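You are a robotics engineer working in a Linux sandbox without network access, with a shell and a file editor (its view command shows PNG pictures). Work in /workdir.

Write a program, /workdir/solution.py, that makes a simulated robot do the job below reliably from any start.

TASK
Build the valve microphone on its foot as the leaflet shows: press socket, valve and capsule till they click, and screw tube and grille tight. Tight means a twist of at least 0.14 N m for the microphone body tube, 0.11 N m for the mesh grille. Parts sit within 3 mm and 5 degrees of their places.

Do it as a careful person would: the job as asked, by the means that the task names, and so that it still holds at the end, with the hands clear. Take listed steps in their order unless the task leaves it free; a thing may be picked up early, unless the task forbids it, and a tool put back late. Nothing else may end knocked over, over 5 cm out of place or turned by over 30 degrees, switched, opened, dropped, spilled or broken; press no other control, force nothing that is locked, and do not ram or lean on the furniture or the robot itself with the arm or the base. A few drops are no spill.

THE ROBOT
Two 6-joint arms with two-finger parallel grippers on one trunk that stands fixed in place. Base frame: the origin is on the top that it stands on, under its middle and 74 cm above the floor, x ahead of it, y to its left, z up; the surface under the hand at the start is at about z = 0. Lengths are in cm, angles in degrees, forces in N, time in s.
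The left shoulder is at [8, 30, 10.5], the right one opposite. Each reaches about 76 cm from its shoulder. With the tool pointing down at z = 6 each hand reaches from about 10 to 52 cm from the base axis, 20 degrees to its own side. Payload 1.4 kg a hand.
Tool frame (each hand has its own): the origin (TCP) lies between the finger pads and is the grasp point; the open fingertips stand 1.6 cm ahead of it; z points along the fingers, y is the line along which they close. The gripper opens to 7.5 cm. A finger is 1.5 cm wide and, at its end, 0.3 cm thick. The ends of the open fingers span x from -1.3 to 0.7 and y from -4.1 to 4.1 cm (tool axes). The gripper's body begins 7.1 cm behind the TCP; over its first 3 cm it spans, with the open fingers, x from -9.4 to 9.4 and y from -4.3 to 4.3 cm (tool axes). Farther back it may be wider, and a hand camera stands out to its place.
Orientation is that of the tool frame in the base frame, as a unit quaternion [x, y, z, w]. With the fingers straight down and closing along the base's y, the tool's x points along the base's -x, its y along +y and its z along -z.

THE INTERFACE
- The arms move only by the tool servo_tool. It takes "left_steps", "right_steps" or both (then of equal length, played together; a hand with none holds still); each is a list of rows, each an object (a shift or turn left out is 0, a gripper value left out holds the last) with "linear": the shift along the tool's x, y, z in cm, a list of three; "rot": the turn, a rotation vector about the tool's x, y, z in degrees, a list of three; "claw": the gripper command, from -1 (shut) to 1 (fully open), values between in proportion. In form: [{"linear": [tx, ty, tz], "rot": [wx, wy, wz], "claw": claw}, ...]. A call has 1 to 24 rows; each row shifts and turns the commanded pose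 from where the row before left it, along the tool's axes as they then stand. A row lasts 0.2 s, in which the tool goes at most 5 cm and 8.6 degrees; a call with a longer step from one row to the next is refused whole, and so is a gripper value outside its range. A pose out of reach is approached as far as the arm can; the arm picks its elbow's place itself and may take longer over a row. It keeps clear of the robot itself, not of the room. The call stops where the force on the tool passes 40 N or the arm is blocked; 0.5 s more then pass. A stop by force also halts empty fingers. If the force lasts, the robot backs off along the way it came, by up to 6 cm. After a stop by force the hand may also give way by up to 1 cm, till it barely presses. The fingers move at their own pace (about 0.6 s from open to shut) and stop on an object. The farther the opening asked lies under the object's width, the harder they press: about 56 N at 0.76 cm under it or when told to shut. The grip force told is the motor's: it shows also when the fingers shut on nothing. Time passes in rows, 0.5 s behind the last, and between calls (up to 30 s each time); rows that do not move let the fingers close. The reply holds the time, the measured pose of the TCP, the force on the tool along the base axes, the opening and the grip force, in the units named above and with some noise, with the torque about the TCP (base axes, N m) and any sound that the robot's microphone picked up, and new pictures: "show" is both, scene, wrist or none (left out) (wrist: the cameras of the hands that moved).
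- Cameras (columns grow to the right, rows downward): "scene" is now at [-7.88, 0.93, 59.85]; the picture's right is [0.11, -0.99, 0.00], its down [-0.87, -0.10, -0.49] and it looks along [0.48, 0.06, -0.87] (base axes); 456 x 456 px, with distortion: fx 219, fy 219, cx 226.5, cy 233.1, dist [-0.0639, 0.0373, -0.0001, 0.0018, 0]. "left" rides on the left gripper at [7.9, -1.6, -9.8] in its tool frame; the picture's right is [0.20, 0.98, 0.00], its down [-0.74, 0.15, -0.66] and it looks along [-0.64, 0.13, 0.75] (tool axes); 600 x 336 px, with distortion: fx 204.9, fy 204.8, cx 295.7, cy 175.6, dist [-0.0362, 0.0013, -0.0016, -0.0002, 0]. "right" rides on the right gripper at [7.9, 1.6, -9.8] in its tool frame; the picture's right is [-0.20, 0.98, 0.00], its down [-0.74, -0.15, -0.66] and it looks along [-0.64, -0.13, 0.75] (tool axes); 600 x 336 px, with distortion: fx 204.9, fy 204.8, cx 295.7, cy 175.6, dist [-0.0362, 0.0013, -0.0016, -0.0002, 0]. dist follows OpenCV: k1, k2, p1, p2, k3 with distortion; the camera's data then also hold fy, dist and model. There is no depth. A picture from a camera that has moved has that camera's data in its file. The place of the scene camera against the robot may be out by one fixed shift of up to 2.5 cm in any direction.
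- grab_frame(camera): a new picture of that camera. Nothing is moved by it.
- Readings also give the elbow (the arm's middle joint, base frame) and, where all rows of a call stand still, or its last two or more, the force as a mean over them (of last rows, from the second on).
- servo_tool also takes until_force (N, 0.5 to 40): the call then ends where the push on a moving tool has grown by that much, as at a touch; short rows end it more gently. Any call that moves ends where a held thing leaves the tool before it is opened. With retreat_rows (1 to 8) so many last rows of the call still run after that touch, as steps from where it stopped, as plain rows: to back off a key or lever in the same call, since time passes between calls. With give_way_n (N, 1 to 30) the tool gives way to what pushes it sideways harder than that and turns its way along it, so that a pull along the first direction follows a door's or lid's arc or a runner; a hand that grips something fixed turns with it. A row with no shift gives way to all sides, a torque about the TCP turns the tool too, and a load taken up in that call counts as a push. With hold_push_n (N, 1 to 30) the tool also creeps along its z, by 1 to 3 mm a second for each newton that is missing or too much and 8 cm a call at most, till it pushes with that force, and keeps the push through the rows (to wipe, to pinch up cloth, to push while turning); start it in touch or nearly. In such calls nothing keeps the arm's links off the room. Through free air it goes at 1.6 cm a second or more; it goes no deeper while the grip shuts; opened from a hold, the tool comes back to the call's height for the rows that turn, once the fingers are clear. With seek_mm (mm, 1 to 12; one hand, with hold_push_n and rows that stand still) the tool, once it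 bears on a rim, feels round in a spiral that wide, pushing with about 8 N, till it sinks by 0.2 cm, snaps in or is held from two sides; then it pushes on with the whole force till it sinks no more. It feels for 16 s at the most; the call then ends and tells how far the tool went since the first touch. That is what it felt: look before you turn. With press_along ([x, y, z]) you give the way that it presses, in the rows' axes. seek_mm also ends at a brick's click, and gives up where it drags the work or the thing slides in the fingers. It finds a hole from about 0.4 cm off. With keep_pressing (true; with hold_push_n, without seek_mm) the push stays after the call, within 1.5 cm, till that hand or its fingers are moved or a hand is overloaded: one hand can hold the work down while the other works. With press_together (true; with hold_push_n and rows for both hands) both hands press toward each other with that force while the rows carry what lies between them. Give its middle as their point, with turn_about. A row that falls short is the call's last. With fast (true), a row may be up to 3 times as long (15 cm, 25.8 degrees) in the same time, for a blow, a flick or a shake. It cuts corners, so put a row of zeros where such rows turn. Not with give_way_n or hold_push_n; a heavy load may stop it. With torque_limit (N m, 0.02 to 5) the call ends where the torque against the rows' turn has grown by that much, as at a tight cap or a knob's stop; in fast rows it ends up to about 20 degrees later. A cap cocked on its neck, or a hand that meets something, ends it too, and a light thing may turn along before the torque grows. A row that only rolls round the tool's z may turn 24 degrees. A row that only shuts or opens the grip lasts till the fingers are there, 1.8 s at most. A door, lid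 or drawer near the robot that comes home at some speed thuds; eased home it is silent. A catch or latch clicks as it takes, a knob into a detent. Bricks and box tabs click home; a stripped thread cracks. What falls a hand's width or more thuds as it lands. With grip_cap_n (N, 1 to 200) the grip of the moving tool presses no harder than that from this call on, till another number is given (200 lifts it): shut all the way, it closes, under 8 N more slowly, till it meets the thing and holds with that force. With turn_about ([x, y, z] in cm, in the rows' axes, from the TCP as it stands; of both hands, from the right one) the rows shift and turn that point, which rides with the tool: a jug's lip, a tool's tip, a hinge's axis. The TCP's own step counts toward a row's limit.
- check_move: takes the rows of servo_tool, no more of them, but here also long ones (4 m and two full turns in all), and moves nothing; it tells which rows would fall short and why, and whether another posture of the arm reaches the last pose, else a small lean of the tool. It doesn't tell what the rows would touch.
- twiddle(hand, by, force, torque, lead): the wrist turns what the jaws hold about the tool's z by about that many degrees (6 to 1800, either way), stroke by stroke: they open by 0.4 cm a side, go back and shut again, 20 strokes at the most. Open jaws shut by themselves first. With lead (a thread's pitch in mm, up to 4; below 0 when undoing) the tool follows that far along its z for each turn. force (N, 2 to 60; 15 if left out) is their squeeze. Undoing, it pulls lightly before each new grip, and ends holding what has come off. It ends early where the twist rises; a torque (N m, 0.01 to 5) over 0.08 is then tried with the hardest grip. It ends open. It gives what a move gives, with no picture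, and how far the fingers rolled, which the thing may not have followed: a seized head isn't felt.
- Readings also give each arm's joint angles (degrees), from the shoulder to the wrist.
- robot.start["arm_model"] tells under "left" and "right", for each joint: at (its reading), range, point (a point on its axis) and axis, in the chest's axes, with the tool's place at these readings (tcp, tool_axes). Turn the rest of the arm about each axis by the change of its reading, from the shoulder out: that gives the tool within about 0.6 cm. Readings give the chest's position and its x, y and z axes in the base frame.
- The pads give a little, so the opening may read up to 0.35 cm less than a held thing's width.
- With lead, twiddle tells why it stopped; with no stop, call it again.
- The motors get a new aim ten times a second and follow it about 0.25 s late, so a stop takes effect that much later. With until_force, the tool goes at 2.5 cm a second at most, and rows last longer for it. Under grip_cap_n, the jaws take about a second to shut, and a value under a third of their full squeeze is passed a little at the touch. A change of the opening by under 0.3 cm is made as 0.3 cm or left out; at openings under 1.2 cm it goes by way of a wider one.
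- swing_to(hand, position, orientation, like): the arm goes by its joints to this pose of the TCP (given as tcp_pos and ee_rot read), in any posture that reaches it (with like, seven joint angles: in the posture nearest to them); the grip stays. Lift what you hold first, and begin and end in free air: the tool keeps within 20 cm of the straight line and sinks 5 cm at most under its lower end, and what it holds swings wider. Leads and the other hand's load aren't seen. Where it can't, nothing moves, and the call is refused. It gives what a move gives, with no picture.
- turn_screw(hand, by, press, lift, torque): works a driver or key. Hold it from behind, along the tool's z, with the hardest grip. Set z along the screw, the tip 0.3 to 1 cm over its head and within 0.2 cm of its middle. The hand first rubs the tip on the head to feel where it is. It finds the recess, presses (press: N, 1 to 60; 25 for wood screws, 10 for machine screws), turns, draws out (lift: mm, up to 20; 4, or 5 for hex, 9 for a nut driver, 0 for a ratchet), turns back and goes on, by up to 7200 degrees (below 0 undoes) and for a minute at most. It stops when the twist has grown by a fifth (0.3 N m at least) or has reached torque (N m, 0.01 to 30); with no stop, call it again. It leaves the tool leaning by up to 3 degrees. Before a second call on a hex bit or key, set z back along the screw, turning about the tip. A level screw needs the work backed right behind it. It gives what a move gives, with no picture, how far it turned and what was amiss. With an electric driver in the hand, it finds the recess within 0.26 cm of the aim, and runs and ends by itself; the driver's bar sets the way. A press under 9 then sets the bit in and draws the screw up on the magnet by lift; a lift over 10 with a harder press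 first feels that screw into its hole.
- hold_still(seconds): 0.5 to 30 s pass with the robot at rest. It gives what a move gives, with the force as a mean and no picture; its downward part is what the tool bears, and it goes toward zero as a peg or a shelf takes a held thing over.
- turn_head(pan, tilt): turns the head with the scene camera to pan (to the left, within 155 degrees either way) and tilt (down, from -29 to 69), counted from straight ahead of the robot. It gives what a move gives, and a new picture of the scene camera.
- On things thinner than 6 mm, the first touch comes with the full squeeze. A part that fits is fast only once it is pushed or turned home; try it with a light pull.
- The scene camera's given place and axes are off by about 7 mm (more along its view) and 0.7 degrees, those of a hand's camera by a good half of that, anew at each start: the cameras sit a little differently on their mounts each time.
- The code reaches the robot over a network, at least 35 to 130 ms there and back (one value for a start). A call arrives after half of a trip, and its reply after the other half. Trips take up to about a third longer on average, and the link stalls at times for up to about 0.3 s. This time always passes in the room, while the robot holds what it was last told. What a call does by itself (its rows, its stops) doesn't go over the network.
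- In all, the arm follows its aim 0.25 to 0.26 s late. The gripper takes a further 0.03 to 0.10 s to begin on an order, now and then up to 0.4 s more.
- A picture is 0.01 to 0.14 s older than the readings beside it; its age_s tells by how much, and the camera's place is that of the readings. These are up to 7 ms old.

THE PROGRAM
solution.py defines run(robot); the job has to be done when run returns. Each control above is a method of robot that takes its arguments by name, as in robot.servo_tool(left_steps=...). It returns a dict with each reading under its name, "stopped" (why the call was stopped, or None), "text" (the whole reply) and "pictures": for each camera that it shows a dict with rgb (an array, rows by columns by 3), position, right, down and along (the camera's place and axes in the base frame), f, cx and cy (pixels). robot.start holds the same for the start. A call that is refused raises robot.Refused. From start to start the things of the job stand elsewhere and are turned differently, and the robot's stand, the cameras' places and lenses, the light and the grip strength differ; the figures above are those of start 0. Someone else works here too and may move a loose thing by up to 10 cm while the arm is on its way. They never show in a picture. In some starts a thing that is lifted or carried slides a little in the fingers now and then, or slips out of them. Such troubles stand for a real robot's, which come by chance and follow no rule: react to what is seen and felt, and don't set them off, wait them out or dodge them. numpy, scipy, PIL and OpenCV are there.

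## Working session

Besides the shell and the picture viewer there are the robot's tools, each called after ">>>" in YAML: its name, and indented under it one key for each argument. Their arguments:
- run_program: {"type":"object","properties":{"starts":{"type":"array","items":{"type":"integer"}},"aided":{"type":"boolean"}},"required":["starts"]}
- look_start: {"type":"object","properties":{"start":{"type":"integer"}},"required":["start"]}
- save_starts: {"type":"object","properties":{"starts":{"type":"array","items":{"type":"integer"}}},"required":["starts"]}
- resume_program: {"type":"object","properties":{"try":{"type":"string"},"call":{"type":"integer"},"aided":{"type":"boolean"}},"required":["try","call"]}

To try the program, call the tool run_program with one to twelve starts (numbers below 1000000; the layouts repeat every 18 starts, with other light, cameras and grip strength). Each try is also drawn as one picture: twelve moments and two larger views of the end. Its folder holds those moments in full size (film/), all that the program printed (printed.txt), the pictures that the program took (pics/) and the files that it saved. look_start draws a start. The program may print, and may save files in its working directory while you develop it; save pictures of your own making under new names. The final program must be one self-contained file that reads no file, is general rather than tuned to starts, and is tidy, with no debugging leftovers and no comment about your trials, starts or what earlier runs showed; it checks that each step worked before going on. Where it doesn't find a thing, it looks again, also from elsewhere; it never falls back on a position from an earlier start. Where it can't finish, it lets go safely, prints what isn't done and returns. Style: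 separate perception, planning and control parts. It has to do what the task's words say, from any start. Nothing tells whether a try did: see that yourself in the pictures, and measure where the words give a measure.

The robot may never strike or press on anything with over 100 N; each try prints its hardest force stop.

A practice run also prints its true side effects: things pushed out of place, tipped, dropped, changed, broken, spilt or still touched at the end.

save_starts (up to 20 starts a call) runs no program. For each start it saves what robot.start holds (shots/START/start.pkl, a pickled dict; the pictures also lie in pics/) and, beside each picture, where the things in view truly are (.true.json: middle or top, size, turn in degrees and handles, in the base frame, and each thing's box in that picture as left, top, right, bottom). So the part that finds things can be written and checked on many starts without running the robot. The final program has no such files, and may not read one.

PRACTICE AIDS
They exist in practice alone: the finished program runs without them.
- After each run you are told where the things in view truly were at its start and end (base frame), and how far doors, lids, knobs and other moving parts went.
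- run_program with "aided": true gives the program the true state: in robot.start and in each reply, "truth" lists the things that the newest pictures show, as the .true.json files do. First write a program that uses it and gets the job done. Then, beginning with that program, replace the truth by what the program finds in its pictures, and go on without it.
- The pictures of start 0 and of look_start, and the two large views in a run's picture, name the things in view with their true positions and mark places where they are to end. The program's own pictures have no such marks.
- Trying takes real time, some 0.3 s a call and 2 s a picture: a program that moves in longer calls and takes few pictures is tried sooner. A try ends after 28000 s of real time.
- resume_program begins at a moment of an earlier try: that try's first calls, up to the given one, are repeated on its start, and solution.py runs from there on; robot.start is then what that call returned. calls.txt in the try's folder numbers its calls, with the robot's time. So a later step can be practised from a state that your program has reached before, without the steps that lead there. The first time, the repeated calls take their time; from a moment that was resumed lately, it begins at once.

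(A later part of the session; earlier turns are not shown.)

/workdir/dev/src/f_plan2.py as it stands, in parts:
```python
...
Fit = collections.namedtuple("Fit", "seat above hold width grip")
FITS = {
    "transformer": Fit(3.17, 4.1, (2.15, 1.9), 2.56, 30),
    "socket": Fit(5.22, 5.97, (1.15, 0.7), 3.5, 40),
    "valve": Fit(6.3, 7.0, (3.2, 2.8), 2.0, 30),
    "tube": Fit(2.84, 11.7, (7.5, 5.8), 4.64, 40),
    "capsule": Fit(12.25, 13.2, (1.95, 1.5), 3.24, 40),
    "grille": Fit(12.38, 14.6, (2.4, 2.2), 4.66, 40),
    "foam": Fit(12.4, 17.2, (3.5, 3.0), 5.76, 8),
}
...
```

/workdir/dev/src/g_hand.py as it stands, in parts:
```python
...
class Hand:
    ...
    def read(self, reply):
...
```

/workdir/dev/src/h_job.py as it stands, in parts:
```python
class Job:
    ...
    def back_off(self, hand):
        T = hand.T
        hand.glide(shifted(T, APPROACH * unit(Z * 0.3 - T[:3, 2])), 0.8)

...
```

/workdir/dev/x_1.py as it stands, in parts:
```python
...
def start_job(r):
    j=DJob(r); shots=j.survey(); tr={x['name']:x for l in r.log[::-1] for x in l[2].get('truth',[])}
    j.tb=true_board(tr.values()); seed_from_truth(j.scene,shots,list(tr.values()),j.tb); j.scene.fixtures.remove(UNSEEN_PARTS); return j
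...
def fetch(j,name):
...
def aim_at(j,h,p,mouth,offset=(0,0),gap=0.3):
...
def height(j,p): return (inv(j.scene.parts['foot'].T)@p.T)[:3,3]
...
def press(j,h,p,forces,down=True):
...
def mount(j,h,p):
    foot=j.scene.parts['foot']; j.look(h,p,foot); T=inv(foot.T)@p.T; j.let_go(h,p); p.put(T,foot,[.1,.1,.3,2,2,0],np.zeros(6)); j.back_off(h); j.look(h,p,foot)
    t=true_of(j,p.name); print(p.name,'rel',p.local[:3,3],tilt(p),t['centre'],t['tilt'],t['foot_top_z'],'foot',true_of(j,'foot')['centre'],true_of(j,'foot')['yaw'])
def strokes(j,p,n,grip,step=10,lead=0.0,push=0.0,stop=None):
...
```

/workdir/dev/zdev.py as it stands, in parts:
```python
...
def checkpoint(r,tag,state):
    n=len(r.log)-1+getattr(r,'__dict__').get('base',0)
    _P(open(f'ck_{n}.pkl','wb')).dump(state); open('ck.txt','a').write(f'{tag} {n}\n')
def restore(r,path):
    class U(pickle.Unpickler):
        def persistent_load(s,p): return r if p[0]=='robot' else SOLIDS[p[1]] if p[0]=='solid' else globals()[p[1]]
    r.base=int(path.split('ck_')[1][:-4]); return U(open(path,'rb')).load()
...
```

```bash
cd /workdir/dev; cat build.sh zdev.py seed.py x_1.py x_2.py lib.py dm.py tr.py plot.py x_survey.py fake.py
```

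```text
#!/bin/bash
# build.sh [extra dev files]
cd /workdir; python - "$@" <<'P'
import sys,glob
parts=[open(f).read().strip('\n') for f in sorted(glob.glob('dev/src/*.py'))+sys.argv[1:]]
open('solution.py','w').write('\n\n\n'.join(parts)+'\n'); compile(open('solution.py').read(),'s','exec')
P
import pickle, time, traceback
class Logged:
    def __init__(s,robot): s.r=robot; s.start=robot.start; s.Refused=robot.Refused; s.log=[('start',{},robot.start)]
    def __getattr__(s,n):
        def f(**k):
            o=getattr(s.r,n)(**k); s.log.append((n,k,o)); return o
        return f
def run(robot):
    np.set_printoptions(precision=2,suppress=True,linewidth=200)
    r=Logged(robot)
    try: dev_main(r)
    except Exception as e:
        open('trace.txt','w').write(traceback.format_exc()); print('EXC',repr(e),[(f.name,f.lineno) for f in traceback.extract_tb(e.__traceback__)[-3:]])
    finally: pickle.dump(r.log,open('log.pkl','wb'))
import io, json, os
class _P(pickle.Pickler):
    def persistent_id(s,o):
        if isinstance(o,Logged): return ('robot',)
        if isinstance(o,type) and globals().get(o.__name__) is o: return ('g',o.__name__)
        if isinstance(o,Solid):
            for k,v in SOLIDS.items():
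                if v is o: return ('solid',k)
        if isinstance(o,Convex):
            for k,v in globals().items():
                if v is o: return ('g',k)
def checkpoint(r,tag,state):
    n=len(r.log)-1+getattr(r,'__dict__').get('base',0)
    _P(open(f'ck_{n}.pkl','wb')).dump(state); open('ck.txt','a').write(f'{tag} {n}\n')
def restore(r,path):
    class U(pickle.Unpickler):
        def persistent_load(s,p): return r if p[0]=='robot' else SOLIDS[p[1]] if p[0]=='solid' else globals()[p[1]]
    r.base=int(path.split('ck_')[1][:-4]); return U(open(path,'rb')).load()
def extra_text(reply):
    return ' / '.join(l for l in reply['text'].split('\n') if not l.startswith(('left','right','time','chest','head')))
def draw(j,name,centre=None,r=7,n=400):
    view,items,sup=j.scene.last; u=view.project(centre); rr=r*view.focal[0]/max(view.depth(centre),3); k=n/2/rr; M=np.array([[k,0,n/2-k*u[0]],[0,k,n/2-k*u[1]]])
    im=cv2.warpAffine((255*(view.rgb[...,::-1]/255.)**.75).astype(np.uint8),M,(n,n),flags=cv2.INTER_CUBIC)
    for p,it in items.items():
        s=search_edges(view,it,view.blockers+list(items.values()),1)
        if s:
            for w in s.pixels@M[:,:2].T+M[:,2]:
                if np.abs(w).max()<1e4: im[int(round(w[1])) if 0<=round(w[1])<n else 0,int(round(w[0])) if 0<=round(w[0])<n else 0]=(0,255,0)
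    im=im[::-1,::-1].copy() if view.size[0]==600 else im
    cv2.putText(im,name,(2,12),0,.45,(0,255,255),1); os.makedirs('d',exist_ok=True); cv2.imwrite(f'd/{len(os.listdir("d")):03d}.png',im)
TRUE_NAMES={'microphone foot':'foot','output transformer':'transformer','valve socket':'socket','glass valve':'valve','microphone body tube':'tube','microphone capsule':'capsule','mesh grille':'grille','foam pop shield':'foam'}
def true_board(truth):
    b=[t for t in truth if 'board' in t['name']][0]
    return pose(np.array(b['centre'])*[1,1,0],rot([0,0,b['yaw']+90]))
def seed_from_truth(sc,shots,truth,tb,verbose=False,only=None):
    """poses of parts from the true middles, bearings by edge search"""
    M=sc.board@inv(tb); views=[]
    for s in shots:
        v=sc.view(s,0.05); adjust([(v,l,v.blockers) for l in sc.landmarks()],(4,2))
        v.guess=Guess(v.T); views.append(v)
    for t in sorted([t for t in truth if t['name'] in TRUE_NAMES],key=lambda t:-max(t['size'])):
        p=sc.parts[TRUE_NAMES[t['name']]]; c=apply(M,t['centre']); tilt=t.get('tilt',0); L=p.solid.length
        if only and p.name not in only: continue
        if p.name=='valve': L=5.2-0.6
        others=[Item(q.solid,Guess(q.T)) for q in sc.standing() if q is not p]
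        vs=[v for v in views if v.shows(c,10)]; best=[]
        for b in (range(0,360,15 if tilt>60 else 45) if tilt>3 else [0]):
            a=np.sin(np.radians(tilt))*heading(b)+np.cos(np.radians(tilt))*Z; T=along(c-a*L/2,a)
            sig=[.3,.3,.05,0,0,0] if tilt<=3 else [.3,.3,.05,1,1,8] if tilt>85 and p.name in('tube','valve') else [.3,.3,.2,6,6,6]
            it=Item(p.solid,Guess(T,p.spread(T,sig)))
            su=adjust([(v,it,v.blockers+others) for v in vs],(4,2))[it]; best.append((su[0],b,it,sig))
        best.sort(key=lambda e:-e[0]); su,b,it,sig=best[0]
        su=adjust([(v,it,v.blockers+others) for v in vs],(4,2,2))[it]
        p.put(it.guess.T,None,np.array(sig)/3,np.array(sig)/5)
        if verbose: print(f'{p.name:12s} tilt {tilt:5.1f} suit {su[0]:.2f} n {su[1]:4.0f} 2nd',[(round(float(e[0]),2),e[1]) for e in best[:4]],'off',p.middle-c,'axis',p.T[:3,2],'bear %.0f'%bearing(p.T[:3,2]))
    return views
class DJob(Job):
    def look(self,hand,*needed):
        try: Job.look(self,hand,*needed)
        finally:
            v,items,sup=self.scene.last; p=needed[0]
            draw(self,p.name+' '+('%.2f'%sup[items[p]][0] if p in items else 'missing'),p.middle,max(5,p.solid.length*.8))
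def start_job(r):
    j=DJob(r); shots=j.survey(); tr={x['name']:x for l in r.log[::-1] for x in l[2].get('truth',[])}
    j.tb=true_board(tr.values()); seed_from_truth(j.scene,shots,list(tr.values()),j.tb); j.scene.fixtures.remove(UNSEEN_PARTS); return j
def true_of(j,name):
    for l in j.body.robot.log[::-1]:
        for t in l[2].get('truth',[]):
            if TRUE_NAMES.get(t['name'])==name: return t
def fetch(j,name):
    sc=j.scene; p=sc.parts[name]; f=FITS[name]; foot=sc.parts['foot']
    a=(sc,p,foot.T@pose(Z*f.seat),f.above+1.2-f.seat,j.hands); pl=plan_transfer(*a)
    if pl is None or pl.score<-2.5:
        rl=plan_relay(*a); j.take(p,rl); j.lay_down(p,rl); j.look(rl.hand,p); pl=plan_transfer(*a)
    j.take(p,pl); h=pl.hand; print(name,h.name,'width',h.width,'held',p.local[:3,3],p.local[:3,2],'planned',pl.grasp[:3,3],pl.grasp[:3,2])
    j.go(h,pl.arrival,j.room(h))
    j.look(h,p,foot); j.hover(h,p,foot.T,f.above+0.8,0.15)
    return h,p
def aim_at(j,h,p,mouth,offset=(0,0),gap=0.3):
    foot=j.scene.parts['foot']
    for k in range(5):
        j.look(h,p,foot); goal=apply(foot.T,[*offset,mouth]); m=h.miss(p.T[:3,3],goal); n=len(j.body.robot.log)
        print('  aim: miss',m,'h %.2f'%(p.T[2,3]-goal[2]),'tilt',tilt(p),'true',np.array(true_of(j,p.name)['centre'])-true_of(j,'foot')['centre'],'est',p.middle-foot.middle,end=' ')
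        if norm(m)<0.05 and gap/2<p.T[2,3]-goal[2]<2*gap: print(); break
        if p.T[2,3]-goal[2]>3*gap or norm(m)>.4 or tilt(p)>1.5: j.hover(h,p,foot.T,mouth+gap*1.3,0.15)
        h.aim(p.local,goal,gap,0.035); print('calls',len(j.body.robot.log)-n,'->',h.miss(p.T[:3,3],goal))
    h.drop_by(p.T[:3,3],p.T[2,3]-goal[2]+0.3,False); print('  dropped',height(j,p))
def height(j,p): return (inv(j.scene.parts['foot'].T)@p.T)[:3,3]
def tilt(p): return round(angle_between(p.T[:3,2],Z),1)
def press(j,h,p,forces,down=True):
    foot=j.scene.parts['foot']; f=FITS[p.name]; f0=h.force
    on=lambda z: aligned(h.T,p.local,apply(foot.T,Z*z),Z)
    if down:
        z=height(j,p)[2]
        while z>f.seat and height(j,p)[2]-z<0.35:
            z-=0.25; h.follow(h.arm.inverse(on(z),h.posture)[0],free=False); print('  down %.2f'%z,height(j,p),extra_text(j.body.reply))
    for F in forces:
        h.lean(on(height(j,p)[2]),-Z*F,p.T[:3,3]); t=extra_text(j.body.reply)
        print('  F',F,height(j,p),tilt(p),(h.force-f0).round(1),t)
        if 'snap' in t: break
    h.relax()
def mount(j,h,p):
    foot=j.scene.parts['foot']; j.look(h,p,foot); T=inv(foot.T)@p.T; j.let_go(h,p); p.put(T,foot,[.1,.1,.3,2,2,0],np.zeros(6)); j.back_off(h); j.look(h,p,foot)
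    t=true_of(j,p.name); print(p.name,'rel',p.local[:3,3],tilt(p),t['centre'],t['tilt'],t['foot_top_z'],'foot',true_of(j,'foot')['centre'],true_of(j,'foot')['yaw'])
def strokes(j,p,n,grip,step=10,lead=0.0,push=0.0,stop=None):
    sc=j.scene; foot=sc.parts['foot']; pl=plan_stroke(sc,p,j.hands); h=pl.hand
    print('stroke',h.name,pl.turn,pl.grasp[:3,2],pl.score)
    j.park(h.other); h.set_opening(opening_for(p)); T=p.T@inv(pl.grasp)
    q,sp=h.arm.inverse(shifted(T,3.5*unit(-T[:3,2]-0*Z)),pl.approach); j.go(h,q[0] if sp[0]>0 else pl.approach,Room(sc,h,h.width,leave_out=[] if sp[0]>0 else [p]))
    for k in range(n):
        j.look(h,p,foot); h.glide(p.T@inv(pl.grasp),0.1); j.look(h,p,foot); h.glide(p.T@inv(pl.grasp),0.08); h.shut(grip); T=h.T; out=[]
        t=true_of(j,p.name); print(' start z',p.local[:3,3],t['centre'],t['yaw'],t['tilt'],'foot',true_of(j,'foot')['centre'][:2],true_of(j,'foot')['yaw'],'w',h.width,h.body.reply[h.name+'_finger_force'])
        for a in range(step,pl.turn+1,step):
            tg=[shifted(turned_about(T,foot.T[:3,3],-Z*b),-Z*(push+lead*b/360)) for b in np.linspace(a-step,a,5)[1:]]
            h.follow(h.arm.inverse(tg,h.posture)[0],free=False); t=extra_text(j.body.reply)
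            out.append('%.1f|%.2f|%.2f%s'%(difference(h.T,tg[-1])[5],h.torque[2],h.T[2,3]-T[2,3],' '+t if t else ''))
            if stop and difference(h.T,tg[-1])[5]>stop: break
        print('  ',' '.join(out))
        h.relax(); h.set_opening(opening_for(p)); p.covariance=p.covariance+np.diag([.05,.05,.2,.5,.5,0])**2
        h.follow(h.arm.inverse([turned_about(h.T,foot.T[:3,3],Z*b) for b in np.linspace(0,a,int(a/6)+2)[1:]],h.posture)[0])
    j.look(h,p,foot); t=true_of(j,p.name); print(' end z',p.local[:3,3],t['centre'],t['yaw'],t['tilt'],'foot',true_of(j,'foot')['centre'][:2],true_of(j,'foot')['yaw'])
    return h
def dev_main(r):
    j=start_job(r); foot=j.scene.parts['foot']; FITS['tube']=FITS['tube']._replace(above=4.1)
    h,p=fetch(j,'tube')
    for k in range(3):
        aim_at(j,h,p,4.08); press(j,h,p,[3,6]); 
        if k<2: j.hover(h,p,foot.T,5.5,0.2)
    if height(j,p)[2]>3.9: return
    mount(j,h,p); checkpoint(r,'tube',j)
    strokes(j,p,4,12); checkpoint(r,'turned',j)
import pickle,glob,sys,json,time,os
D='/workdir/dev/src/'
for f in sorted(glob.glob(D+'*.py')):
    if os.path.basename(f)<os.environ.get('UPTO','z'): exec(compile(open(f).read(),f,'exec'))
np.set_printoptions(precision=2,suppress=True,linewidth=200)
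def grid(ims,cols):
    H=max(i.shape[0] for i in ims);W=max(i.shape[1] for i in ims); M=np.zeros(((len(ims)+cols-1)//cols*H,cols*W,3),np.uint8)
    for k,i in enumerate(ims): M[k//cols*H:k//cols*H+i.shape[0],k%cols*W:k%cols*W+i.shape[1]]=i
    return M
def crop(v,c,r,pts=(),n=300,label='',gamma=.75):
    u=v.project(np.array(c,float)); r=r*v.focal[0]/max(v.depth(np.array(c,float)),3); k=n/2/r; M=np.array([[k,0,n/2-k*u[0]],[0,k,n/2-k*u[1]]])
    im=cv2.warpAffine((255*(v.rgb[...,::-1]/255.)**gamma).astype(np.uint8),M,(n,n),flags=cv2.INTER_CUBIC)
    for P,col in zip(pts,[(0,255,0),(0,0,255),(255,255,0),(255,0,255)]*5):
        for w in v.project(P)@M[:,:2].T+M[:,2]:
            if np.abs(w).max()<1e4: cv2.circle(im,(int(round(w[0])),int(round(w[1]))),1,col,-1)
    im=im[::-1,::-1].copy() if v.size[0]==600 else im
    cv2.putText(im,label,(2,12),0,.42,(0,255,255),1); return im
def cam_pose(p): return pose(p['position'],nearest_rotation(np.column_stack([p['right'],p['down'],p['along']])))
def read_pose(o,h): return pose(o[h+'_tcp_pos'],Rotation.from_quat(o[h+'_ee_rot']).as_matrix())
NAMES={'microphone foot':'foot','output transformer':'transformer','valve socket':'socket','glass valve':'valve','microphone body tube':'tube','microphone capsule':'capsule','mesh grille':'grille','foam pop shield':'foam'}
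exec(open('/workdir/dev/seed.py').read())
class Stub:
    Refused=Exception
    def __init__(s,start): s.start=start
def load_survey(d):
    log=pickle.load(open(d+'/log.pkl','rb')); j=Job(Stub(log[0][2])); H={h.name:h for h in j.hands}; shots=[]
    for n,p,st in pickle.load(open(d+'/shots.pkl','rb')):
        s=Shot(n,p,j.hands); s.stances={H[k]:v for k,v in st.items()}; shots.append(s)
    j.scene.find_board([s for s in shots if s.hand is None][0]); j.scene.calibrate(shots)
    return j,shots,log
import sys,glob,cv2,numpy as np
fs=sorted(glob.glob(sys.argv[1]+'/d/*.png')); print(len(fs))
sel=eval(sys.argv[2]) if len(sys.argv)>2 else range(len(fs)); n=int(sys.argv[3]) if len(sys.argv)>3 else 300; cols=1200//n
ims=[]
for k in sel:
    i=cv2.resize(cv2.imread(fs[k]),(n,n),interpolation=cv2.INTER_AREA); cv2.putText(i,str(k%len(fs)),(n-28,12),0,.45,(0,255,255),1); ims.append(i)
M=np.zeros(((len(ims)+cols-1)//cols*n,min(cols,len(ims))*n,3),np.uint8)
for k,i in enumerate(ims): M[k//cols*n:k//cols*n+n,k%cols*n:k%cols*n+n]=i
cv2.imwrite('/tmp/a.png',M)
import pickle,sys
log=pickle.load(open(sys.argv[1]+'/log.pkl','rb')); last={}
for i,(n,k,o) in enumerate(log):
    for t in o.get('truth',[]):
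        if any(a in t['name'] for a in sys.argv[2:]):
            v=(t['centre'],t.get('tilt'))
            if last.get(t['name'])!=v: print(i,o.get('time'),t['name'],v,t.get('yaw')); last[t['name']]=v
    x=' / '.join(l for l in o['text'].split('\n') if not l.startswith(('left','right','time','chest','head'))) if i else ''
    if x: print(i,o.get('time'),x)
import cv2,numpy as np
def plot(series,w=600,h=260,title='',ylim=None,dots=True):
    im=np.full((h,w,3),255,np.uint8); xs=np.concatenate([s[0] for s in series]); ys=np.concatenate([s[1] for s in series])
    x0,x1=xs.min(),xs.max(); y0,y1=ylim or (ys.min(),ys.max()); f=lambda x,y:(int(35+(x-x0)/(x1-x0+1e-9)*(w-45)),int(h-12-(y-y0)/(y1-y0+1e-9)*(h-28)))
    for y in np.linspace(y0,y1,5): cv2.line(im,f(x0,y),f(x1,y),(220,220,220)); cv2.putText(im,'%.2f'%y,(0,f(x0,y)[1]+3),0,.33,(0,0,0))
    for s,c in zip(series,[(200,0,0),(0,0,220),(0,150,0),(0,140,220),(150,0,150)]*3):
        p=[f(*a) for a in zip(s[0],s[1])]
        if len(s)<3:
            for a,b in zip(p,p[1:]): cv2.line(im,a,b,c)
        for a in p: cv2.circle(im,a,2,c,-1)
    cv2.putText(im,title+' x %.1f..%.1f'%(x0,x1),(40,11),0,.4,(0,0,0)); return im
def dev_main(r):
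    j=Job(r); shots=j.survey()
    pickle.dump([(s.hand.name if s.hand else 'scene',s.picture,{h.name:v for h,v in s.stances.items()}) for s in shots],open('shots.pkl','wb'))
    b=[t for t in r.start['truth'] if 'board' in t['name']][0]
    print(j.scene.board[:2,3]-b['centre'][:2],j.scene.origin,len(r.log),r.log[-1][2]['time'])
    for h in j.hands: print(h.arm.errors[:6],h.arm.errors[12:18])
"""kinematic stand-in for the robot, for dry runs"""
import sys;sys.path.insert(0,'/workdir/dev')
from lib import *
class Fake:
    class Refused(Exception): pass
    def __init__(s,n):
        s.start=pickle.load(open(f'/workdir/shots/{n}/start.pkl','rb')); s.o=dict(s.start); s.a={h:Arm(s.start['arm_model'][h],np.array(s.start['chest position'])) for h in('left','right')}; s.n=0
    def servo_tool(s,**k):
        s.n+=1
        for h in s.a:
            T=read_pose(s.o,h); q=np.array(s.o[h+'_joint angles']); a=s.a[h]
            for r in k.get(h+'_steps',[]):
                assert norm(r.get('linear',[0]))<5 and norm(r.get('rot',[0]))<8.6,r
                T=T@pose(r.get('linear',[0,0,0]),rot(r.get('rot',[0,0,0]))); q[a.real]=a.inverse(T,q[a.real])[0][0]; s.o['time']+=.1
                if 'claw' in r: s.o[h+'_width']=(r['claw']+1)*3.75
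            s.o[h+'_tcp_pos']=T[:3,3]; s.o[h+'_ee_rot']=Rotation.from_matrix(T[:3,:3]).as_quat(); s.o[h+'_joint angles']=q
        return dict(s.o)
    def grab_frame(s,camera): print(camera,[s.o[h+'_tcp_pos'] for h in s.a],s.o.get(camera+'_joint angles')); return dict(s.o)
if __name__=='__main__':
    t=time.time(); r=Fake(int(sys.argv[1])); j=Job(r); j.scene.calibrate=lambda s:0; j.survey(); print(time.time()-t,r.n,r.o['time'],j.scene.board[:3,3],j.scene.head_error)
```

View /workdir/start0/pics/000_scene.png

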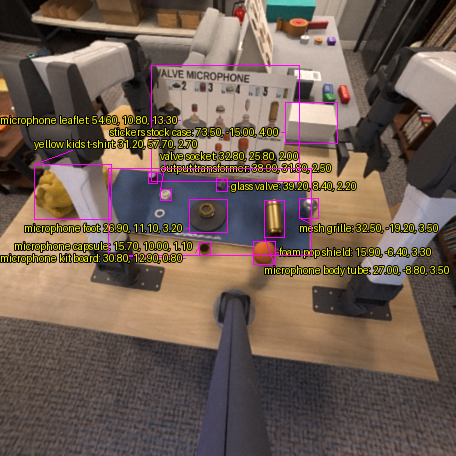

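```bash
cd /workdir; cat > dev/x_2.py <<'E'
def dev_main(r):
    j=start_job(r); foot=j.scene.parts['foot']; FITS['tube']=FITS['tube']._replace(above=4.1)
    h,p=fetch(j,'tube')
    aim_at(j,h,p,4.08); press(j,h,p,[3,6]); 
    if height(j,p)[2]>3.9: return
    mount(j,h,p); checkpoint(r,'tube',j)
    strokes(j,p,14,30,stop=3,lead=0.23); checkpoint(r,'turned',j)
E
dev/build.sh dev/zdev.py dev/seed.py dev/x_1.py dev/x_2.py; cat shots/5/pics/000_scene.true.json 2>/dev/null | head -c 3000; ls shots | head -30
```

```text
{"time_s": 0.0, "things": [{"name": "microphone foot", "centre": [31.6, 10.2, 3.2], "size": [11.6, 11.6, 4.1], "yaw": -14.0, "tilt": 0, "foot_top_z": [1.1, 5.2], "box": [215, 235, 248, 264]}, {"name": "output transformer", "centre": [38.0, 28.3, 2.5], "size": [2.6, 2.6, 2.8], "yaw": -95.0, "tilt": 0, "foot_top_z": [1.1, 3.9], "box": [183, 221, 191, 231]}, {"name": "foam pop shield", "centre": [17.1, 17.3, 3.5], "size": [5.8, 5.8, 5.5], "yaw": -40.0, "tilt": 18, "foot_top_z": [-0.4, 7.4], "box": [188, 271, 210, 291]}, {"name": "valve socket", "centre": [31.9, 29.4, 2.0], "size": [3.5, 3.5, 1.8], "yaw": 47.0, "tilt": 0, "foot_top_z": [1.1, 2.9], "box": [174, 235, 185, 244]}, {"name": "glass valve", "centre": [41.5, -2.0, 2.2], "size": [2.1, 2.1, 5.2], "yaw": 64.0, "tilt": 90, "foot_top_z": [1.1, 3.2], "box": [264, 227, 274, 237]}, {"name": "microphone body tube", "centre": [36.3, -5.1, 6.3], "size": [4.7, 4.7, 10.3], "yaw": -90.0, "tilt": 0, "foot_top_z": [1.1, 11.4], "box": [270, 223, 290, 252]}, {"name": "microphone capsule", "centre": [16.7, -2.9, 1.4], "size": [3.3, 3.3, 2.2], "yaw": 70.0, "tilt": 18, "foot_top_z": [-0.3, 3.1], "box": [259, 292, 271, 304]}, {"name": "mesh grille", "centre": [37.7, -21.5, 3.5], "size": [4.7, 4.7, 4.7], "yaw": 162.0, "tilt":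 0, "foot_top_z": [1.1, 5.8], "box": [317, 239, 336, 257]}, {"name": "microphone leaflet", "centre": [53.9, 7.9, 13.3], "size": [42.0, 19.3, 26.5], "yaw": -90.0, "tilt": 0, "foot_top_z": [0.0, 26.5], "box": [191, 136, 320, 234]}, {"name": "microphone kit board", "centre": [30.8, 7.9, 0.8], "size": [66.0, 25.0, 1.6], "yaw": -90.0, "tilt": 0, "foot_top_z": [0.0, 1.6], "box": [147, 214, 342, 309]}, {"name": "yellow kids t-shirt", "centre": [31.2, 52.7, 2.7], "corners": [[20.3, 53.0, 0.3], [38.0, 42.0, 4.4], [44.6, 50.6, 0.6], [27.8, 65.2, 0.5]], "top_z": 8.7, "own_corners": [[24.3, 54.2, 0.1], [37.8, 63.7, 0.7], [38.8, 50.0, 0.2], [31.0, 51.4, 0.1]], "lies_open": 0.2, "neck": [37.4, 49.9, 0.6], "box": [89, 210, 154, 256]}, {"name": "stickers stock case", "centre": [73.5, -20.0, 4.0], "size": [12.0, 30.0, 8.0], "yaw": 0.0, "tilt": 0, "foot_top_z": [0.0, 8.0], "box": [308, 165, 358, 201]}]}0
1
10
11
12
13
14
15
16
17
2
3
4
5
6
7
8
9
```

>>> run_program:
  starts: [5]
  aided: true

```text
start 5: the program ran to its end; ended at 604 s after 373 calls; force stops 0; side effects: none; picture: runs/018_start5/film.png
truly, at the start (base frame, cm): microphone foot middle [31.6, 10.2, 3.2], turned -14.0 degrees; output transformer middle [38.0, 28.3, 2.5], turned -95.0 degrees; foam pop shield middle [17.1, 17.3, 3.5], turned -40.0 degrees; valve socket middle [31.9, 29.4, 2.0], turned 47.0 degrees; glass valve middle [41.5, -2.0, 2.2], turned 64.0 degrees; microphone body tube middle [36.3, -5.1, 6.3], turned -90.0 degrees; microphone capsule middle [16.7, -2.9, 1.4], turned 70.0 degrees; mesh grille middle [37.7, -21.5, 3.5], turned 162.0 degrees; microphone leaflet middle [53.9, 7.9, 13.3], turned -90.0 degrees; microphone kit board middle [30.8, 7.9, 0.8], turned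 -90.0 degrees; yellow kids t-shirt middle [31.2, 52.7, 2.7], its own corners (two of the hem, then the upper outer ends) [[24.3, 54.2, 0.1], [37.8, 63.7, 0.7], [38.8, 50.0, 0.2], [31.0, 51.4, 0.1]], the middle of its top edge [37.4, 49.9, 0.6], 20% lying open; stickers stock case middle [73.5, -20.0, 4.0], turned 0.0 degrees
truly, at the end (base frame, cm): microphone foot middle [31.6, 10.2, 3.2], turned -19.0 degrees; output transformer middle [38.0, 28.3, 2.5], turned -95.0 degrees; foam pop shield middle [17.1, 17.3, 3.5], turned -40.0 degrees; valve socket middle [31.9, 29.4, 2.0], turned 47.0 degrees; glass valve middle [41.6, -1.8, 2.1], turned 64.0 degrees; microphone body tube middle [31.6, 10.2, 9.5], turned -99.0 degrees; microphone capsule middle [16.7, -2.9, 1.1], turned 70.0 degrees; mesh grille middle [37.7, -21.5, 3.5], turned 162.0 degrees; microphone kit board middle [30.8, 7.9, 0.8], turned -90.0 degrees; microphone leaflet middle [53.9, 7.9, 13.3], turned -90.0 degrees; yellow kids t-shirt middle [31.2, 52.7, 2.7], its own corners (two of the hem, then the upper outer ends) [[24.3, 54.2, 0.1], [37.8, 63.7, 0.7], [38.8, 50.0, 0.2], [31.0, 51.4, 0.1]], the middle of its top edge [37.4, 49.9, 0.6], 20% lying open
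2] -14.0 w 4.64 29.4
   1.1|0.08|0.04 0.7|0.06|0.04 0.5|0.07|0.03 0.9|0.05|0.03 0.5|0.06|0.02 0.7|0.08|0.02 0.5|0.03|0.02 0.8|0.07|0.01 0.7|0.06|-0.02 0.7|0.04|0.01 0.7|0.07|0.01 0.7|0.06|-0.03
 start z [ 0.03 -0.01  3.58] [31.6, 10.2, 9.9] -78.0 0 foot [31.6, 10.2] -14.0 w 4.64 29.1
   0.8|0.07|0.03 0.5|0.08|0.04 0.5|0.08|0.04 0.5|0.08|0.01 0.5|0.07|0.00 0.4|0.05|0.01 0.4|0.11|-0.00 0.3|0.09|-0.01 0.2|0.09|-0.00 0.3|0.10|-0.01 0.5|0.07|-0.00 0.7|0.06|0.00
 start z [0.03 0.   3.5 ] [31.6, 10.2, 9.8] 163.0 0 foot [31.6, 10.2] -14.0 w 4.58 29.5
   0.9|0.05|0.04 0.9|0.12|0.05 0.9|0.10|0.04 0.5|0.08|0.03 0.2|0.07|0.01 0.5|0.06|0.02 0.5|0.07|0.04 0.6|0.05|0.03 0.6|0.06|-0.02 0.4|0.09|0.01 0.5|0.07|0.02 0.4|0.09|0.00
 start z [ 0.04 -0.01  3.43] [31.6, 10.2, 9.7] 43.0 0 foot [31.6, 10.2] -14.0 w 4.64 29.6
   1.1|0.09|0.04 0.4|0.09|0.04 0.4|0.09|0.04 0.7|0.05|0.04 0.5|0.07|0.04 0.4|0.05|0.03 0.6|0.07|0.05 0.4|0.06|0.04 0.2|0.09|-0.00 0.2|0.03|0.01 0.4|0.10|0.02 0.5|0.09|0.00
 start z [ 0.03 -0.    3.37] [31.6, 10.2, 9.7] -76.0 0 foot [31.6, 10.2] -15.0 w 4.64 29.7
   0.7|0.05|0.02 0.5|0.07|0.02 0.2|0.07|0.02 0.1|0.10|0.02 0.6|0.05|0.02 0.3|0.08|0.02 0.3|0.08|0.01 0.4|0.09|0.01 0.3|0.07|0.02 0.2|0.09|0.02 0.3|0.11|-0.00 0.2|0.10|-0.01
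 start z [ 0.03 -0.    3.29] [31.6, 10.2, 9.6] 164.0 0 foot [31.6, 10.2] -15.0 w 4.58 30.5
   0.4|0.09|0.01 0.3|0.07|0.00 0.2|0.10|-0.02 0.6|0.14|-0.02 0.5|0.09|-0.02 0.5|0.08|-0.02 0.5|0.03|-0.01 0.5|0.05|-0.03 0.5|0.07|-0.02 0.6|0.09|-0.03 0.4|0.05|-0.01 0.7|0.04|-0.01
 start z [ 0.02 -0.    3.21] [31.6, 10.2, 9.5] 44.0 0 foot [31.6, 10.2] -15.0 w 4.64 28.9
   0.7|0.08|0.03 0.5|0.09|0.05 0.5|0.05|0.03 0.5|0.05|0.02 0.8|0.10|0.02 0.4|0.11|0.02 0.5|0.11|0.01 0.4|0.04|0.01 0.4|0.08|0.02 0.7|0.11|0.02 0.6|0.04|0.01 0.9|0.14|-0.01
 start z [ 0.03 -0.01  3.16] [31.6, 10.2, 9.5] -73.0 0 foot [31.6, 10.2] -15.0 w 4.64 29.9
   1.2|0.22|0.01 1.7|0.30|0.01 1.9|0.32|0.02 3.8|0.61|0.03
 start z [ 0.02 -0.01  3.14] [31.6, 10.2, 9.5] -97.0 0 foot [31.6, 10.2] -16.0 w 4.64 29.2
   1.4|0.16|-0.02 4.2|0.61|-0.04
 start z [ 0.03 -0.01  3.13] [31.6, 10.2, 9.5] -98.0 0 foot [31.6, 10.2] -17.0 w 4.64 29.5
   1.9|0.27|-0.00 4.6|0.68|-0.01
 start z [ 0.02 -0.01  3.14] [31.6, 10.1, 9.5] -99.0 0 foot [31.6, 10.1] -18.0 w 4.64 29.3
   2.6|0.36|0.02 4.2|0.66|0.02
 start z [ 0.02 -0.    3.15] [31.6, 10.2, 9.5] -99.0 0 foot [31.6, 10.2] -19.0 w 4.64 30.0
   2.2|0.32|0.01 4.0|0.64|0.02
 end z [ 0.02 -0.01  3.14] [31.6, 10.2, 9.5] -99.0 0 foot [31.6, 10.2] -19.0
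```

```bash
cd /workdir; cat runs/018_start5/ck.txt; head -c 1500 runs/018_start5/printed.txt
python - <<'E'
import re
s=open('/workdir/dev/src/f_plan2.py').read()
s=s.replace('"tube": Fit(2.84, 11.7,','"tube": Fit(3.14, 11.7,').replace('Fit(12.25, 13.2,','Fit(12.55, 13.42,').replace('Fit(12.38, 14.6,','Fit(12.68, 14.8,').replace('Fit(12.4, 17.2,','Fit(12.7, 17.45,').replace('"valve": Fit(6.3,','"valve": Fit(6.4,')
open('/workdir/dev/src/f_plan2.py','w').write(s)
E
```

```text
tube 81
turned 373
tube left width 4.64 held [2.59 0.03 7.32] [-0.39 -0.   -0.92] planned [3.05 0.   7.75] [-0.41  0.   -0.91]
  aim: miss [ 0.01 -0.1 ] h 0.92 tilt 0.3 true [0.1 0.  8.1] est [0.06 0.01 8.1 ] calls 5 -> [ 0.04 -0.  ]
  aim: miss [0.11 0.04] h 0.36 tilt 0.5 true [ 0.1 -0.1  7.5] est [-0.05 -0.03  7.54] calls 3 -> [ 0.01 -0.04]
  aim: miss [ 0.01 -0.1 ] h 0.37 tilt 0.3 true [0.2 0.  7.5] est [0.02 0.08 7.55] calls 7 -> [ 0.02 -0.04]
  aim: miss [ 0.   -0.03] h 0.35 tilt 0.7 true [0.2 0.  7.5] est [0.01 0.05 7.53] 
  dropped [-0.14  0.16  3.91]
  down 3.66 [-0.18  0.14  3.89] 
  down 3.41 [-0.15  0.12  3.82] 
  F 3 [-0.15  0.12  3.82] 0.2 [1.4 0.4 1. ] 
  F 6 [-0.2   0.14  3.77] 0.3 [2.6 0.2 4.4] 
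tube rel [-0.07  0.08  3.85] 0.5 [31.6, 10.2, 10.1] 0 [4.9, 15.2] foot [31.6, 10.2, 3.2] -14.0
stroke left 120 [ 0.  0. -1.] 0.8528236040291697
 start z [0.   0.02 3.78] [31.6, 10.2, 10.1] -80.0 0 foot [31.6, 10.2] -14.0 w 4.64 30.0
   0.2|0.05|0.00 0.4|0.05|-0.02 0.6|0.09|-0.02 0.4|0.06|-0.02 0.3|0.09|-0.03 0.4|0.04|-0.02 0.5|0.06|-0.01 0.5|0.05|-0.02 0.6|0.07|-0.08 0.6|0.08|-0.05 0.6|0.10|-0.03 0.4|0.10|-0.02
 start z [ 0.01 -0.01  3.72] [31.6, 10.2, 10.0] 159.0 0 foot [31.6, 10.2] -14.0 w 4.64 29.8
   0.8|0.06|0.00 1.1|0.10|0.01 0.8|0.10|0.01 0.9|0.09|0.01 0.7|0.07|0.00 0.7|0.10|0.00 0.6|0.09|-0.00 0.8|0.06|-0.00 0.5|0.10|0.00 0.3|0.09|-0.01 0.4|0.06|-0.00 0.5|0.09|-0.01
 start z [ 0.02 -0.01  3.65] [31.6, 10.2, 9.9] 41.0 0 foot [31.6, 10.2] -14.0 w 4.64 29.4
   1.1|0.08|0.04 0.7|0.06
```

```bash
cd /workdir; cat > dev/x_2.py <<'E'
def dev_main(r):
    j=restore(r,'/workdir/runs/018_start5/ck_373.pkl'); foot=j.scene.parts['foot']
    h=j.hands[0]; j.back_off(h)
    for name in ('capsule','grille'): j.scene.parts[name].covariance+=np.diag([.3,.3,.3,8,8,8])**2
    h,p=fetch(j,'capsule')
    aim_at(j,h,p,13.42); press(j,h,p,[3,6,10,14,18,22,26]); 
    if height(j,p)[2]>13.0: return
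    mount(j,h,p); checkpoint(r,'capsule',j)
    h,p=fetch(j,'grille')
    aim_at(j,h,p,14.8); press(j,h,p,[3,6]); 
    if height(j,p)[2]>13.6: return
    mount(j,h,p); checkpoint(r,'grille',j)
E
dev/build.sh dev/zdev.py dev/seed.py dev/x_1.py dev/x_2.py
```

```text
(no output)
```

>>> resume_program:
  try: "018_start5"
  call: 373
  aided: true

```text
start 5: the program ran to its end; ended at 746 s after 92 calls; force stops 0; side effects: none; picture: runs/019_start5/film.png
truly, at the start (base frame, cm): microphone foot middle [31.6, 10.2, 3.2], turned -14.0 degrees; output transformer middle [38.0, 28.3, 2.5], turned -95.0 degrees; foam pop shield middle [17.1, 17.3, 3.5], turned -40.0 degrees; valve socket middle [31.9, 29.4, 2.0], turned 47.0 degrees; glass valve middle [41.5, -2.0, 2.2], turned 64.0 degrees; microphone body tube middle [36.3, -5.1, 6.3], turned -90.0 degrees; microphone capsule middle [16.7, -2.9, 1.4], turned 70.0 degrees; mesh grille middle [37.7, -21.5, 3.5], turned 162.0 degrees; microphone leaflet middle [53.9, 7.9, 13.3], turned -90.0 degrees; microphone kit board middle [30.8, 7.9, 0.8], turned -90.0 degrees; yellow kids t-shirt middle [31.2, 52.7, 2.7], its own corners (two of the hem, then the upper outer ends) [[24.3, 54.2, 0.1], [37.8, 63.7, 0.7], [38.8, 50.0, 0.2], [31.0, 51.4, 0.1]], the middle of its top edge [37.4, 49.9, 0.6], 20% lying open; stickers stock case middle [73.5, -20.0, 4.0], turned 0.0 degrees
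truly, at the end (base frame, cm): microphone foot middle [31.6, 10.1, 3.2], turned -19.0 degrees; output transformer middle [38.0, 28.3, 2.5], turned -95.0 degrees; foam pop shield middle [17.1, 17.3, 3.5], turned -40.0 degrees; valve socket middle [31.9, 29.4, 2.0], turned 47.0 degrees; glass valve middle [41.6, -1.9, 2.1], turned 64.0 degrees; microphone body tube middle [31.6, 10.1, 9.5], turned -99.0 degrees; microphone capsule middle [31.6, 10.1, 14.9], turned 162.0 degrees; mesh grille middle [31.6, 10.1, 16.8], turned -110.0 degrees; microphone kit board middle [30.8, 7.9, 0.8], turned -90.0 degrees; yellow kids t-shirt middle [31.2, 52.7, 2.7], its own corners (two of the hem, then the upper outer ends) [[24.3, 54.2, 0.1], [37.8, 63.7, 0.7], [38.8, 50.0, 0.2], [31.0, 51.4, 0.1]], the middle of its top edge [37.4, 49.9, 0.6], 20% lying open; microphone leaflet middle [53.9, 7.9, 13.3], turned -90.0 degrees
capsule left width 3.1 held [0.91 0.01 2.64] [-0.41  0.   -0.91] planned [0.79 0.   2.68] [-0.41  0.   -0.91]
  aim: miss [-0.11  0.09] h 0.94 tilt 0.2 true [ 0.  -0.1 13.4] est [-0.03  0.01 13.43] calls 3 -> [0.03 0.01]
  aim: miss [ 0.09 -0.01] h 0.37 tilt 0.2 true [-0.1  0.  12.8] est [-0.14  0.04 12.86] calls 4 -> [-0.04 -0.01]
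  aim: miss [-0.05  0.02] h 0.49 tilt 0.3 true [ 0.  -0.1 12.9] est [-0.02  0.03 12.98] calls 1 -> [-0.03 -0.  ]
  aim: miss [-0.03 -0.02] h 0.31 tilt 0.1 true [ 0.   0.  12.8] est [-0.01  0.04 12.8 ] 
  dropped [ 0.01  0.05 13.1 ]
  down 12.85 [-0.04  0.09 12.86] 
  down 12.60 [-0.04  0.09 12.84] 
  down 12.35 [ 0.03  0.04 12.77] 
  F 3 [ 0.01  0.03 12.76] 0.3 [-2.3  2.2  2.5] 
  F 6 [-0.01  0.03 12.75] 0.2 [0.  2.6 5.2] 
  F 10 [-0.06  0.03 12.67] 0.1 [-0.8  3.1  9.8] 
  F 14 [-0.13  0.01 12.61] 0.3 [-0.3  2.1 15.1] 
  F 18 [-0.21  0.06 12.43] 0.7 [-0.4  1.  19.4] 
  F 22 [-0.44  0.22 11.93] 1.7 [-0.1  1.2 22.2] heard: snap
capsule rel [-0.03  0.03 12.71] 0.1 [31.6, 10.1, 14.9] 0 [13.8, 16.0] foot [31.6, 10.1, 3.2] -19.0
grille right width 4.48 held [ 1.21 -0.03  2.81] [-0.53  0.   -0.85] planned [1.27 0.   2.94] [-0.53  0.   -0.85]
  aim: miss [-0.09 -0.17] h 0.84 tilt 0.2 true [ 0.   0.1 15.9] est [ 0.02  0.06 15.96] calls 2 -> [0.02 0.02]
  aim: miss [-0.06  0.04] h 0.55 tilt 0.8 true [ 0.  -0.1 15.6] est [ 0.05 -0.09 15.67] calls 1 -> [0.01 0.02]
  aim: miss [0.   0.03] h 0.47 tilt 1.1 true [ 0.  -0.1 15.6] est [ 0.   -0.07 15.6 ] 
  dropped [-0.12 -0.19 14.8 ]
  down 14.55 [-0.03 -0.06 14.36] 
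  down 14.30 [ 0.01  0.01 14.09] 
  down 14.05 [ 0.03  0.03 13.87] 
  down 13.80 [ 0.03  0.06 13.62] 
  down 13.55 [-0.01 -0.04 13.42] 
  down 13.30 [ 0.02 -0.   13.37] 
  down 13.05 [ 0.02  0.01 13.35] 
  down 12.80 [ 0.03  0.02 13.34] 
  F 3 [-0.    0.01 13.26] 0.3 [-0.5 -3.  -0.2] 
  F 6 [-0.03 -0.01 13.15] 0.2 [-1.  -2.   3.8] 
grille rel [-0.02  0.01 13.34] 0.1 [31.6, 10.1, 16.8] 0 [14.5, 19.2] foot [31.6, 10.1, 3.2] -19.0
```

```bash
cd /workdir/dev; cat ../runs/019_start5/ck.txt; python dm.py ../runs/019_start5 'range(0,len(fs),2)' 240; python tr.py ../runs/019_start5 capsule | tail -12
```

```text
capsule 422
grille 465
23
28 654.8 microphone capsule ([31.6, 10.1, 16.1], 0) 162.0
29 656.4 microphone capsule ([31.7, 10.1, 16.1], 0) 162.0
30 658.0 microphone capsule ([31.5, 10.2, 15.7], 1) 162.0
31 659.5 microphone capsule ([31.6, 10.1, 16.1], 0) 162.0
33 662.1 microphone capsule ([31.6, 10.2, 16.0], 0) 162.0
35 664.2 microphone capsule ([31.6, 10.1, 15.3], 1) 162.0
36 665.2 microphone capsule ([31.6, 10.2, 15.1], 0) 162.0
38 667.2 microphone capsule ([31.6, 10.1, 15.0], 0) 162.0
44 674.6 microphone capsule ([31.6, 10.1, 14.9], 0) 162.0
44 674.6 heard: snap
45 676.4 microphone capsule ([31.6, 10.2, 14.9], 0) 162.0
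47 678.3 microphone capsule ([31.6, 10.1, 14.9], 0) 162.0
```

View /tmp/a.png

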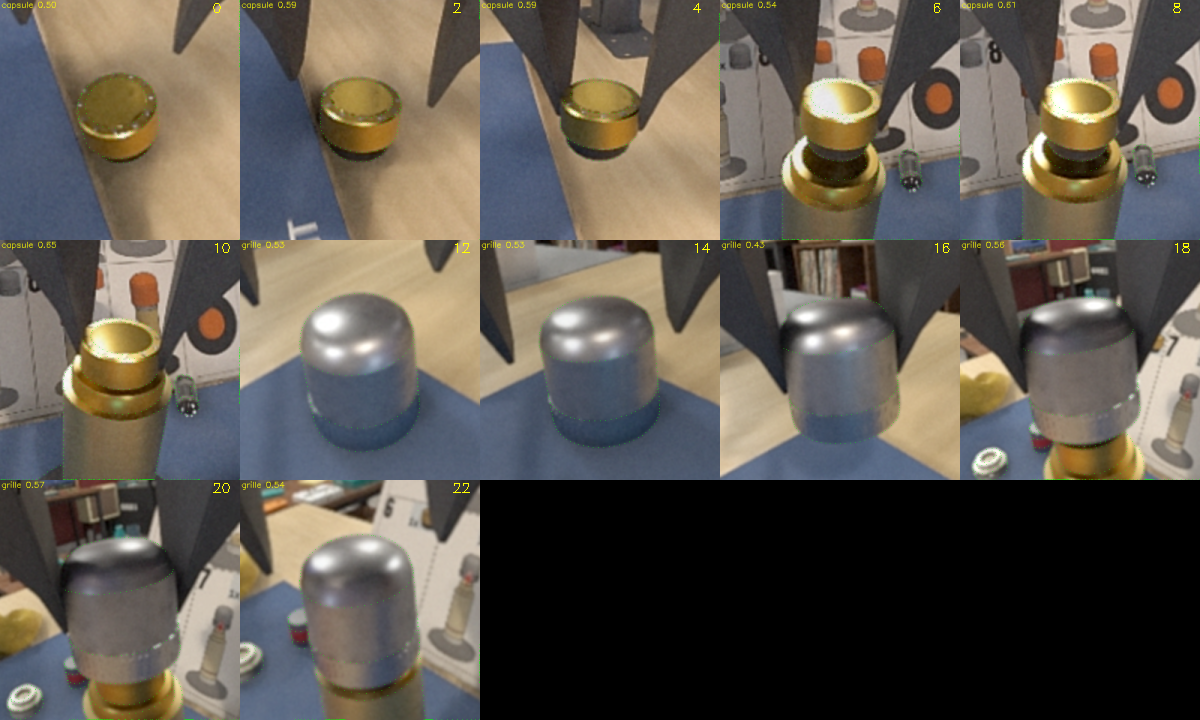

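```bash
cd /workdir
sed -i 's/Fit(12.55, 13.42,/Fit(12.7, 13.42,/' dev/src/f_plan2.py
cat > dev/x_2.py <<'E'
def dev_main(r):
    j=restore(r,'/workdir/runs/019_start5/ck_465.pkl'); foot=j.scene.parts['foot']
    p=j.scene.parts['grille']
    h=strokes(j,p,16,20,stop=2.5,lead=0.23); checkpoint(r,'turned',j); j.back_off(h)
    for name in ('foam',): j.scene.parts[name].covariance+=np.diag([.3,.3,.3,8,8,8])**2
    h,p=fetch(j,'foam')
    aim_at(j,h,p,17.45); press(j,h,p,[2,4,6]); 
    mount(j,h,p); checkpoint(r,'foam',j)
E
dev/build.sh dev/zdev.py dev/seed.py dev/x_1.py dev/x_2.py
```

```text
(no output)
```

>>> resume_program:
  try: "019_start5"
  call: 465
  aided: true

```text
start 5: the program ran to its end; ended at 1201 s after 294 calls; force stops 0; side effects: none; picture: runs/020_start5/film.png
truly, at the start (base frame, cm): microphone foot middle [31.6, 10.2, 3.2], turned -14.0 degrees; output transformer middle [38.0, 28.3, 2.5], turned -95.0 degrees; foam pop shield middle [17.1, 17.3, 3.5], turned -40.0 degrees; valve socket middle [31.9, 29.4, 2.0], turned 47.0 degrees; glass valve middle [41.5, -2.0, 2.2], turned 64.0 degrees; microphone body tube middle [36.3, -5.1, 6.3], turned -90.0 degrees; microphone capsule middle [16.7, -2.9, 1.4], turned 70.0 degrees; mesh grille middle [37.7, -21.5, 3.5], turned 162.0 degrees; microphone leaflet middle [53.9, 7.9, 13.3], turned -90.0 degrees; microphone kit board middle [30.8, 7.9, 0.8], turned -90.0 degrees; yellow kids t-shirt middle [31.2, 52.7, 2.7], its own corners (two of the hem, then the upper outer ends) [[24.3, 54.2, 0.1], [37.8, 63.7, 0.7], [38.8, 50.0, 0.2], [31.0, 51.4, 0.1]], the middle of its top edge [37.4, 49.9, 0.6], 20% lying open; stickers stock case middle [73.5, -20.0, 4.0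], turned 0.0 degrees
truly, at the end (base frame, cm): microphone foot middle [31.6, 10.2, 3.2], turned -20.0 degrees; output transformer middle [38.0, 28.3, 2.5], turned -95.0 degrees; foam pop shield middle [17.0, 17.3, 3.5], turned -40.0 degrees; valve socket middle [31.9, 29.4, 2.0], turned 47.0 degrees; glass valve middle [41.6, -1.9, 2.1], turned 64.0 degrees; microphone body tube middle [31.6, 10.2, 9.5], turned -101.0 degrees; mesh grille middle [31.6, 10.2, 16.2], turned -112.0 degrees; microphone kit board middle [30.8, 7.9, 0.8], turned -90.0 degrees; microphone leaflet middle [53.9, 7.9, 13.3], turned -90.0 degrees
7 0.2|0.09|-0.07 0.4|0.07|-0.07 0.4|0.09|-0.08 0.3|0.08|-0.09
 start z [-0.02  0.05 13.09] [31.6, 10.2, 16.5] 132.0 0 foot [31.6, 10.1] -19.0 w 4.58 15.5
   0.1|0.09|0.01 0.3|0.06|0.00 0.1|0.07|-0.00 0.5|0.08|-0.04 0.1|0.06|-0.05 0.3|0.07|-0.06 0.1|0.07|-0.08 0.1|0.09|-0.09 0.2|0.09|-0.09 0.2|0.09|-0.09 0.2|0.07|-0.09 0.2|0.08|-0.10
 start z [-0.03  0.05 13.04] [31.6, 10.2, 16.5] 12.0 0 foot [31.6, 10.2] -19.0 w 4.54 20.1
   0.5|0.07|0.03 0.4|0.09|-0.00 0.1|0.11|-0.01 0.5|0.04|-0.01 0.3|0.11|-0.02 0.3|0.05|-0.01 0.5|0.07|-0.02 0.4|0.07|-0.04 0.3|0.08|-0.06 0.5|0.07|-0.06 0.4|0.05|-0.05 0.4|0.04|-0.06
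 start z [-0.02  0.06 12.96] [31.6, 10.1, 16.4] -109.0 0 foot [31.6, 10.2] -19.0 w 4.54 19.0
   0.4|0.06|0.00 0.4|0.10|-0.01 0.1|0.09|-0.02 0.2|0.07|-0.04 -0.1|0.04|-0.04 0.2|0.08|-0.05 0.2|0.10|-0.06 0.2|0.10|-0.07 0.4|0.09|-0.07 0.3|0.08|-0.07 0.3|0.07|-0.08 0.4|0.09|-0.08
 start z [-0.02  0.07 12.9 ] [31.6, 10.2, 16.3] 133.0 0 foot [31.6, 10.1] -19.0 w 4.58 16.4
   0.1|0.11|0.01 0.3|0.09|0.00 0.4|0.03|-0.00 0.3|0.09|0.00 0.4|0.09|-0.01 0.5|0.08|-0.02 0.3|0.06|-0.03 0.7|0.08|-0.03 0.3|0.12|-0.05 0.2|0.06|-0.04 0.4|0.05|-0.06 0.6|0.11|-0.07
 start z [-0.03  0.06 12.81] [31.6, 10.2, 16.3] 13.0 0 foot [31.6, 10.1] -19.0 w 4.54 19.2
   0.3|0.11|-0.00 0.4|0.05|-0.03 0.6|0.06|-0.03 0.5|0.10|-0.02 0.7|0.05|-0.01 0.8|0.07|-0.05 0.4|0.08|-0.06 0.5|0.07|-0.06 0.4|0.04|-0.06 0.8|0.13|-0.06 1.0|0.18|-0.06 1.2|0.27|-0.09
 start z [-0.02  0.07 12.73] [31.6, 10.1, 16.2] -105.0 0 foot [31.6, 10.1] -19.0 w 4.51 18.8
   2.7|0.51|0.01
 start z [-0.03  0.06 12.73] [31.6, 10.2, 16.2] -111.0 0 foot [31.6, 10.1] -19.0 w 4.54 19.9
   2.9|0.49|-0.00
 start z [-0.03  0.05 12.74] [31.6, 10.2, 16.2] -111.0 0 foot [31.6, 10.2] -19.0 w 4.54 16.4
   2.7|0.45|-0.01
 start z [-0.03  0.06 12.75] [31.6, 10.2, 16.2] -111.0 0 foot [31.6, 10.2] -19.0 w 4.54 19.7
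   2.8|0.51|-0.03
 start z [-0.03  0.06 12.75] [31.6, 10.1, 16.2] -111.0 0 foot [31.6, 10.2] -19.0 w 4.54 19.8
   2.8|0.45|0.03
 start z [-0.03  0.06 12.74] [31.6, 10.2, 16.2] -111.0 0 foot [31.6, 10.2] -20.0 w 4.54 16.5
   2.3|0.42|-0.02 2.5|0.44|0.01 1.6|0.33|0.03 2.8|0.50|0.03
 start z [-0.03  0.07 12.74] [31.6, 10.1, 16.2] -112.0 0 foot [31.6, 10.2] -20.0 w 4.54 18.4
   2.3|0.47|0.01 2.2|0.39|0.02 1.6|0.34|0.06 2.0|0.35|0.04 1.1|0.26|0.03 2.7|0.51|-0.03
 end z [-0.05  0.06 12.77] [31.6, 10.2, 16.2] -112.0 0 foot [31.6, 10.2] -20.0
EXC Trouble('the left hand cannot reach') [('back_off', 1421), ('glide', 1283), ('postures_for', 1272)]
```

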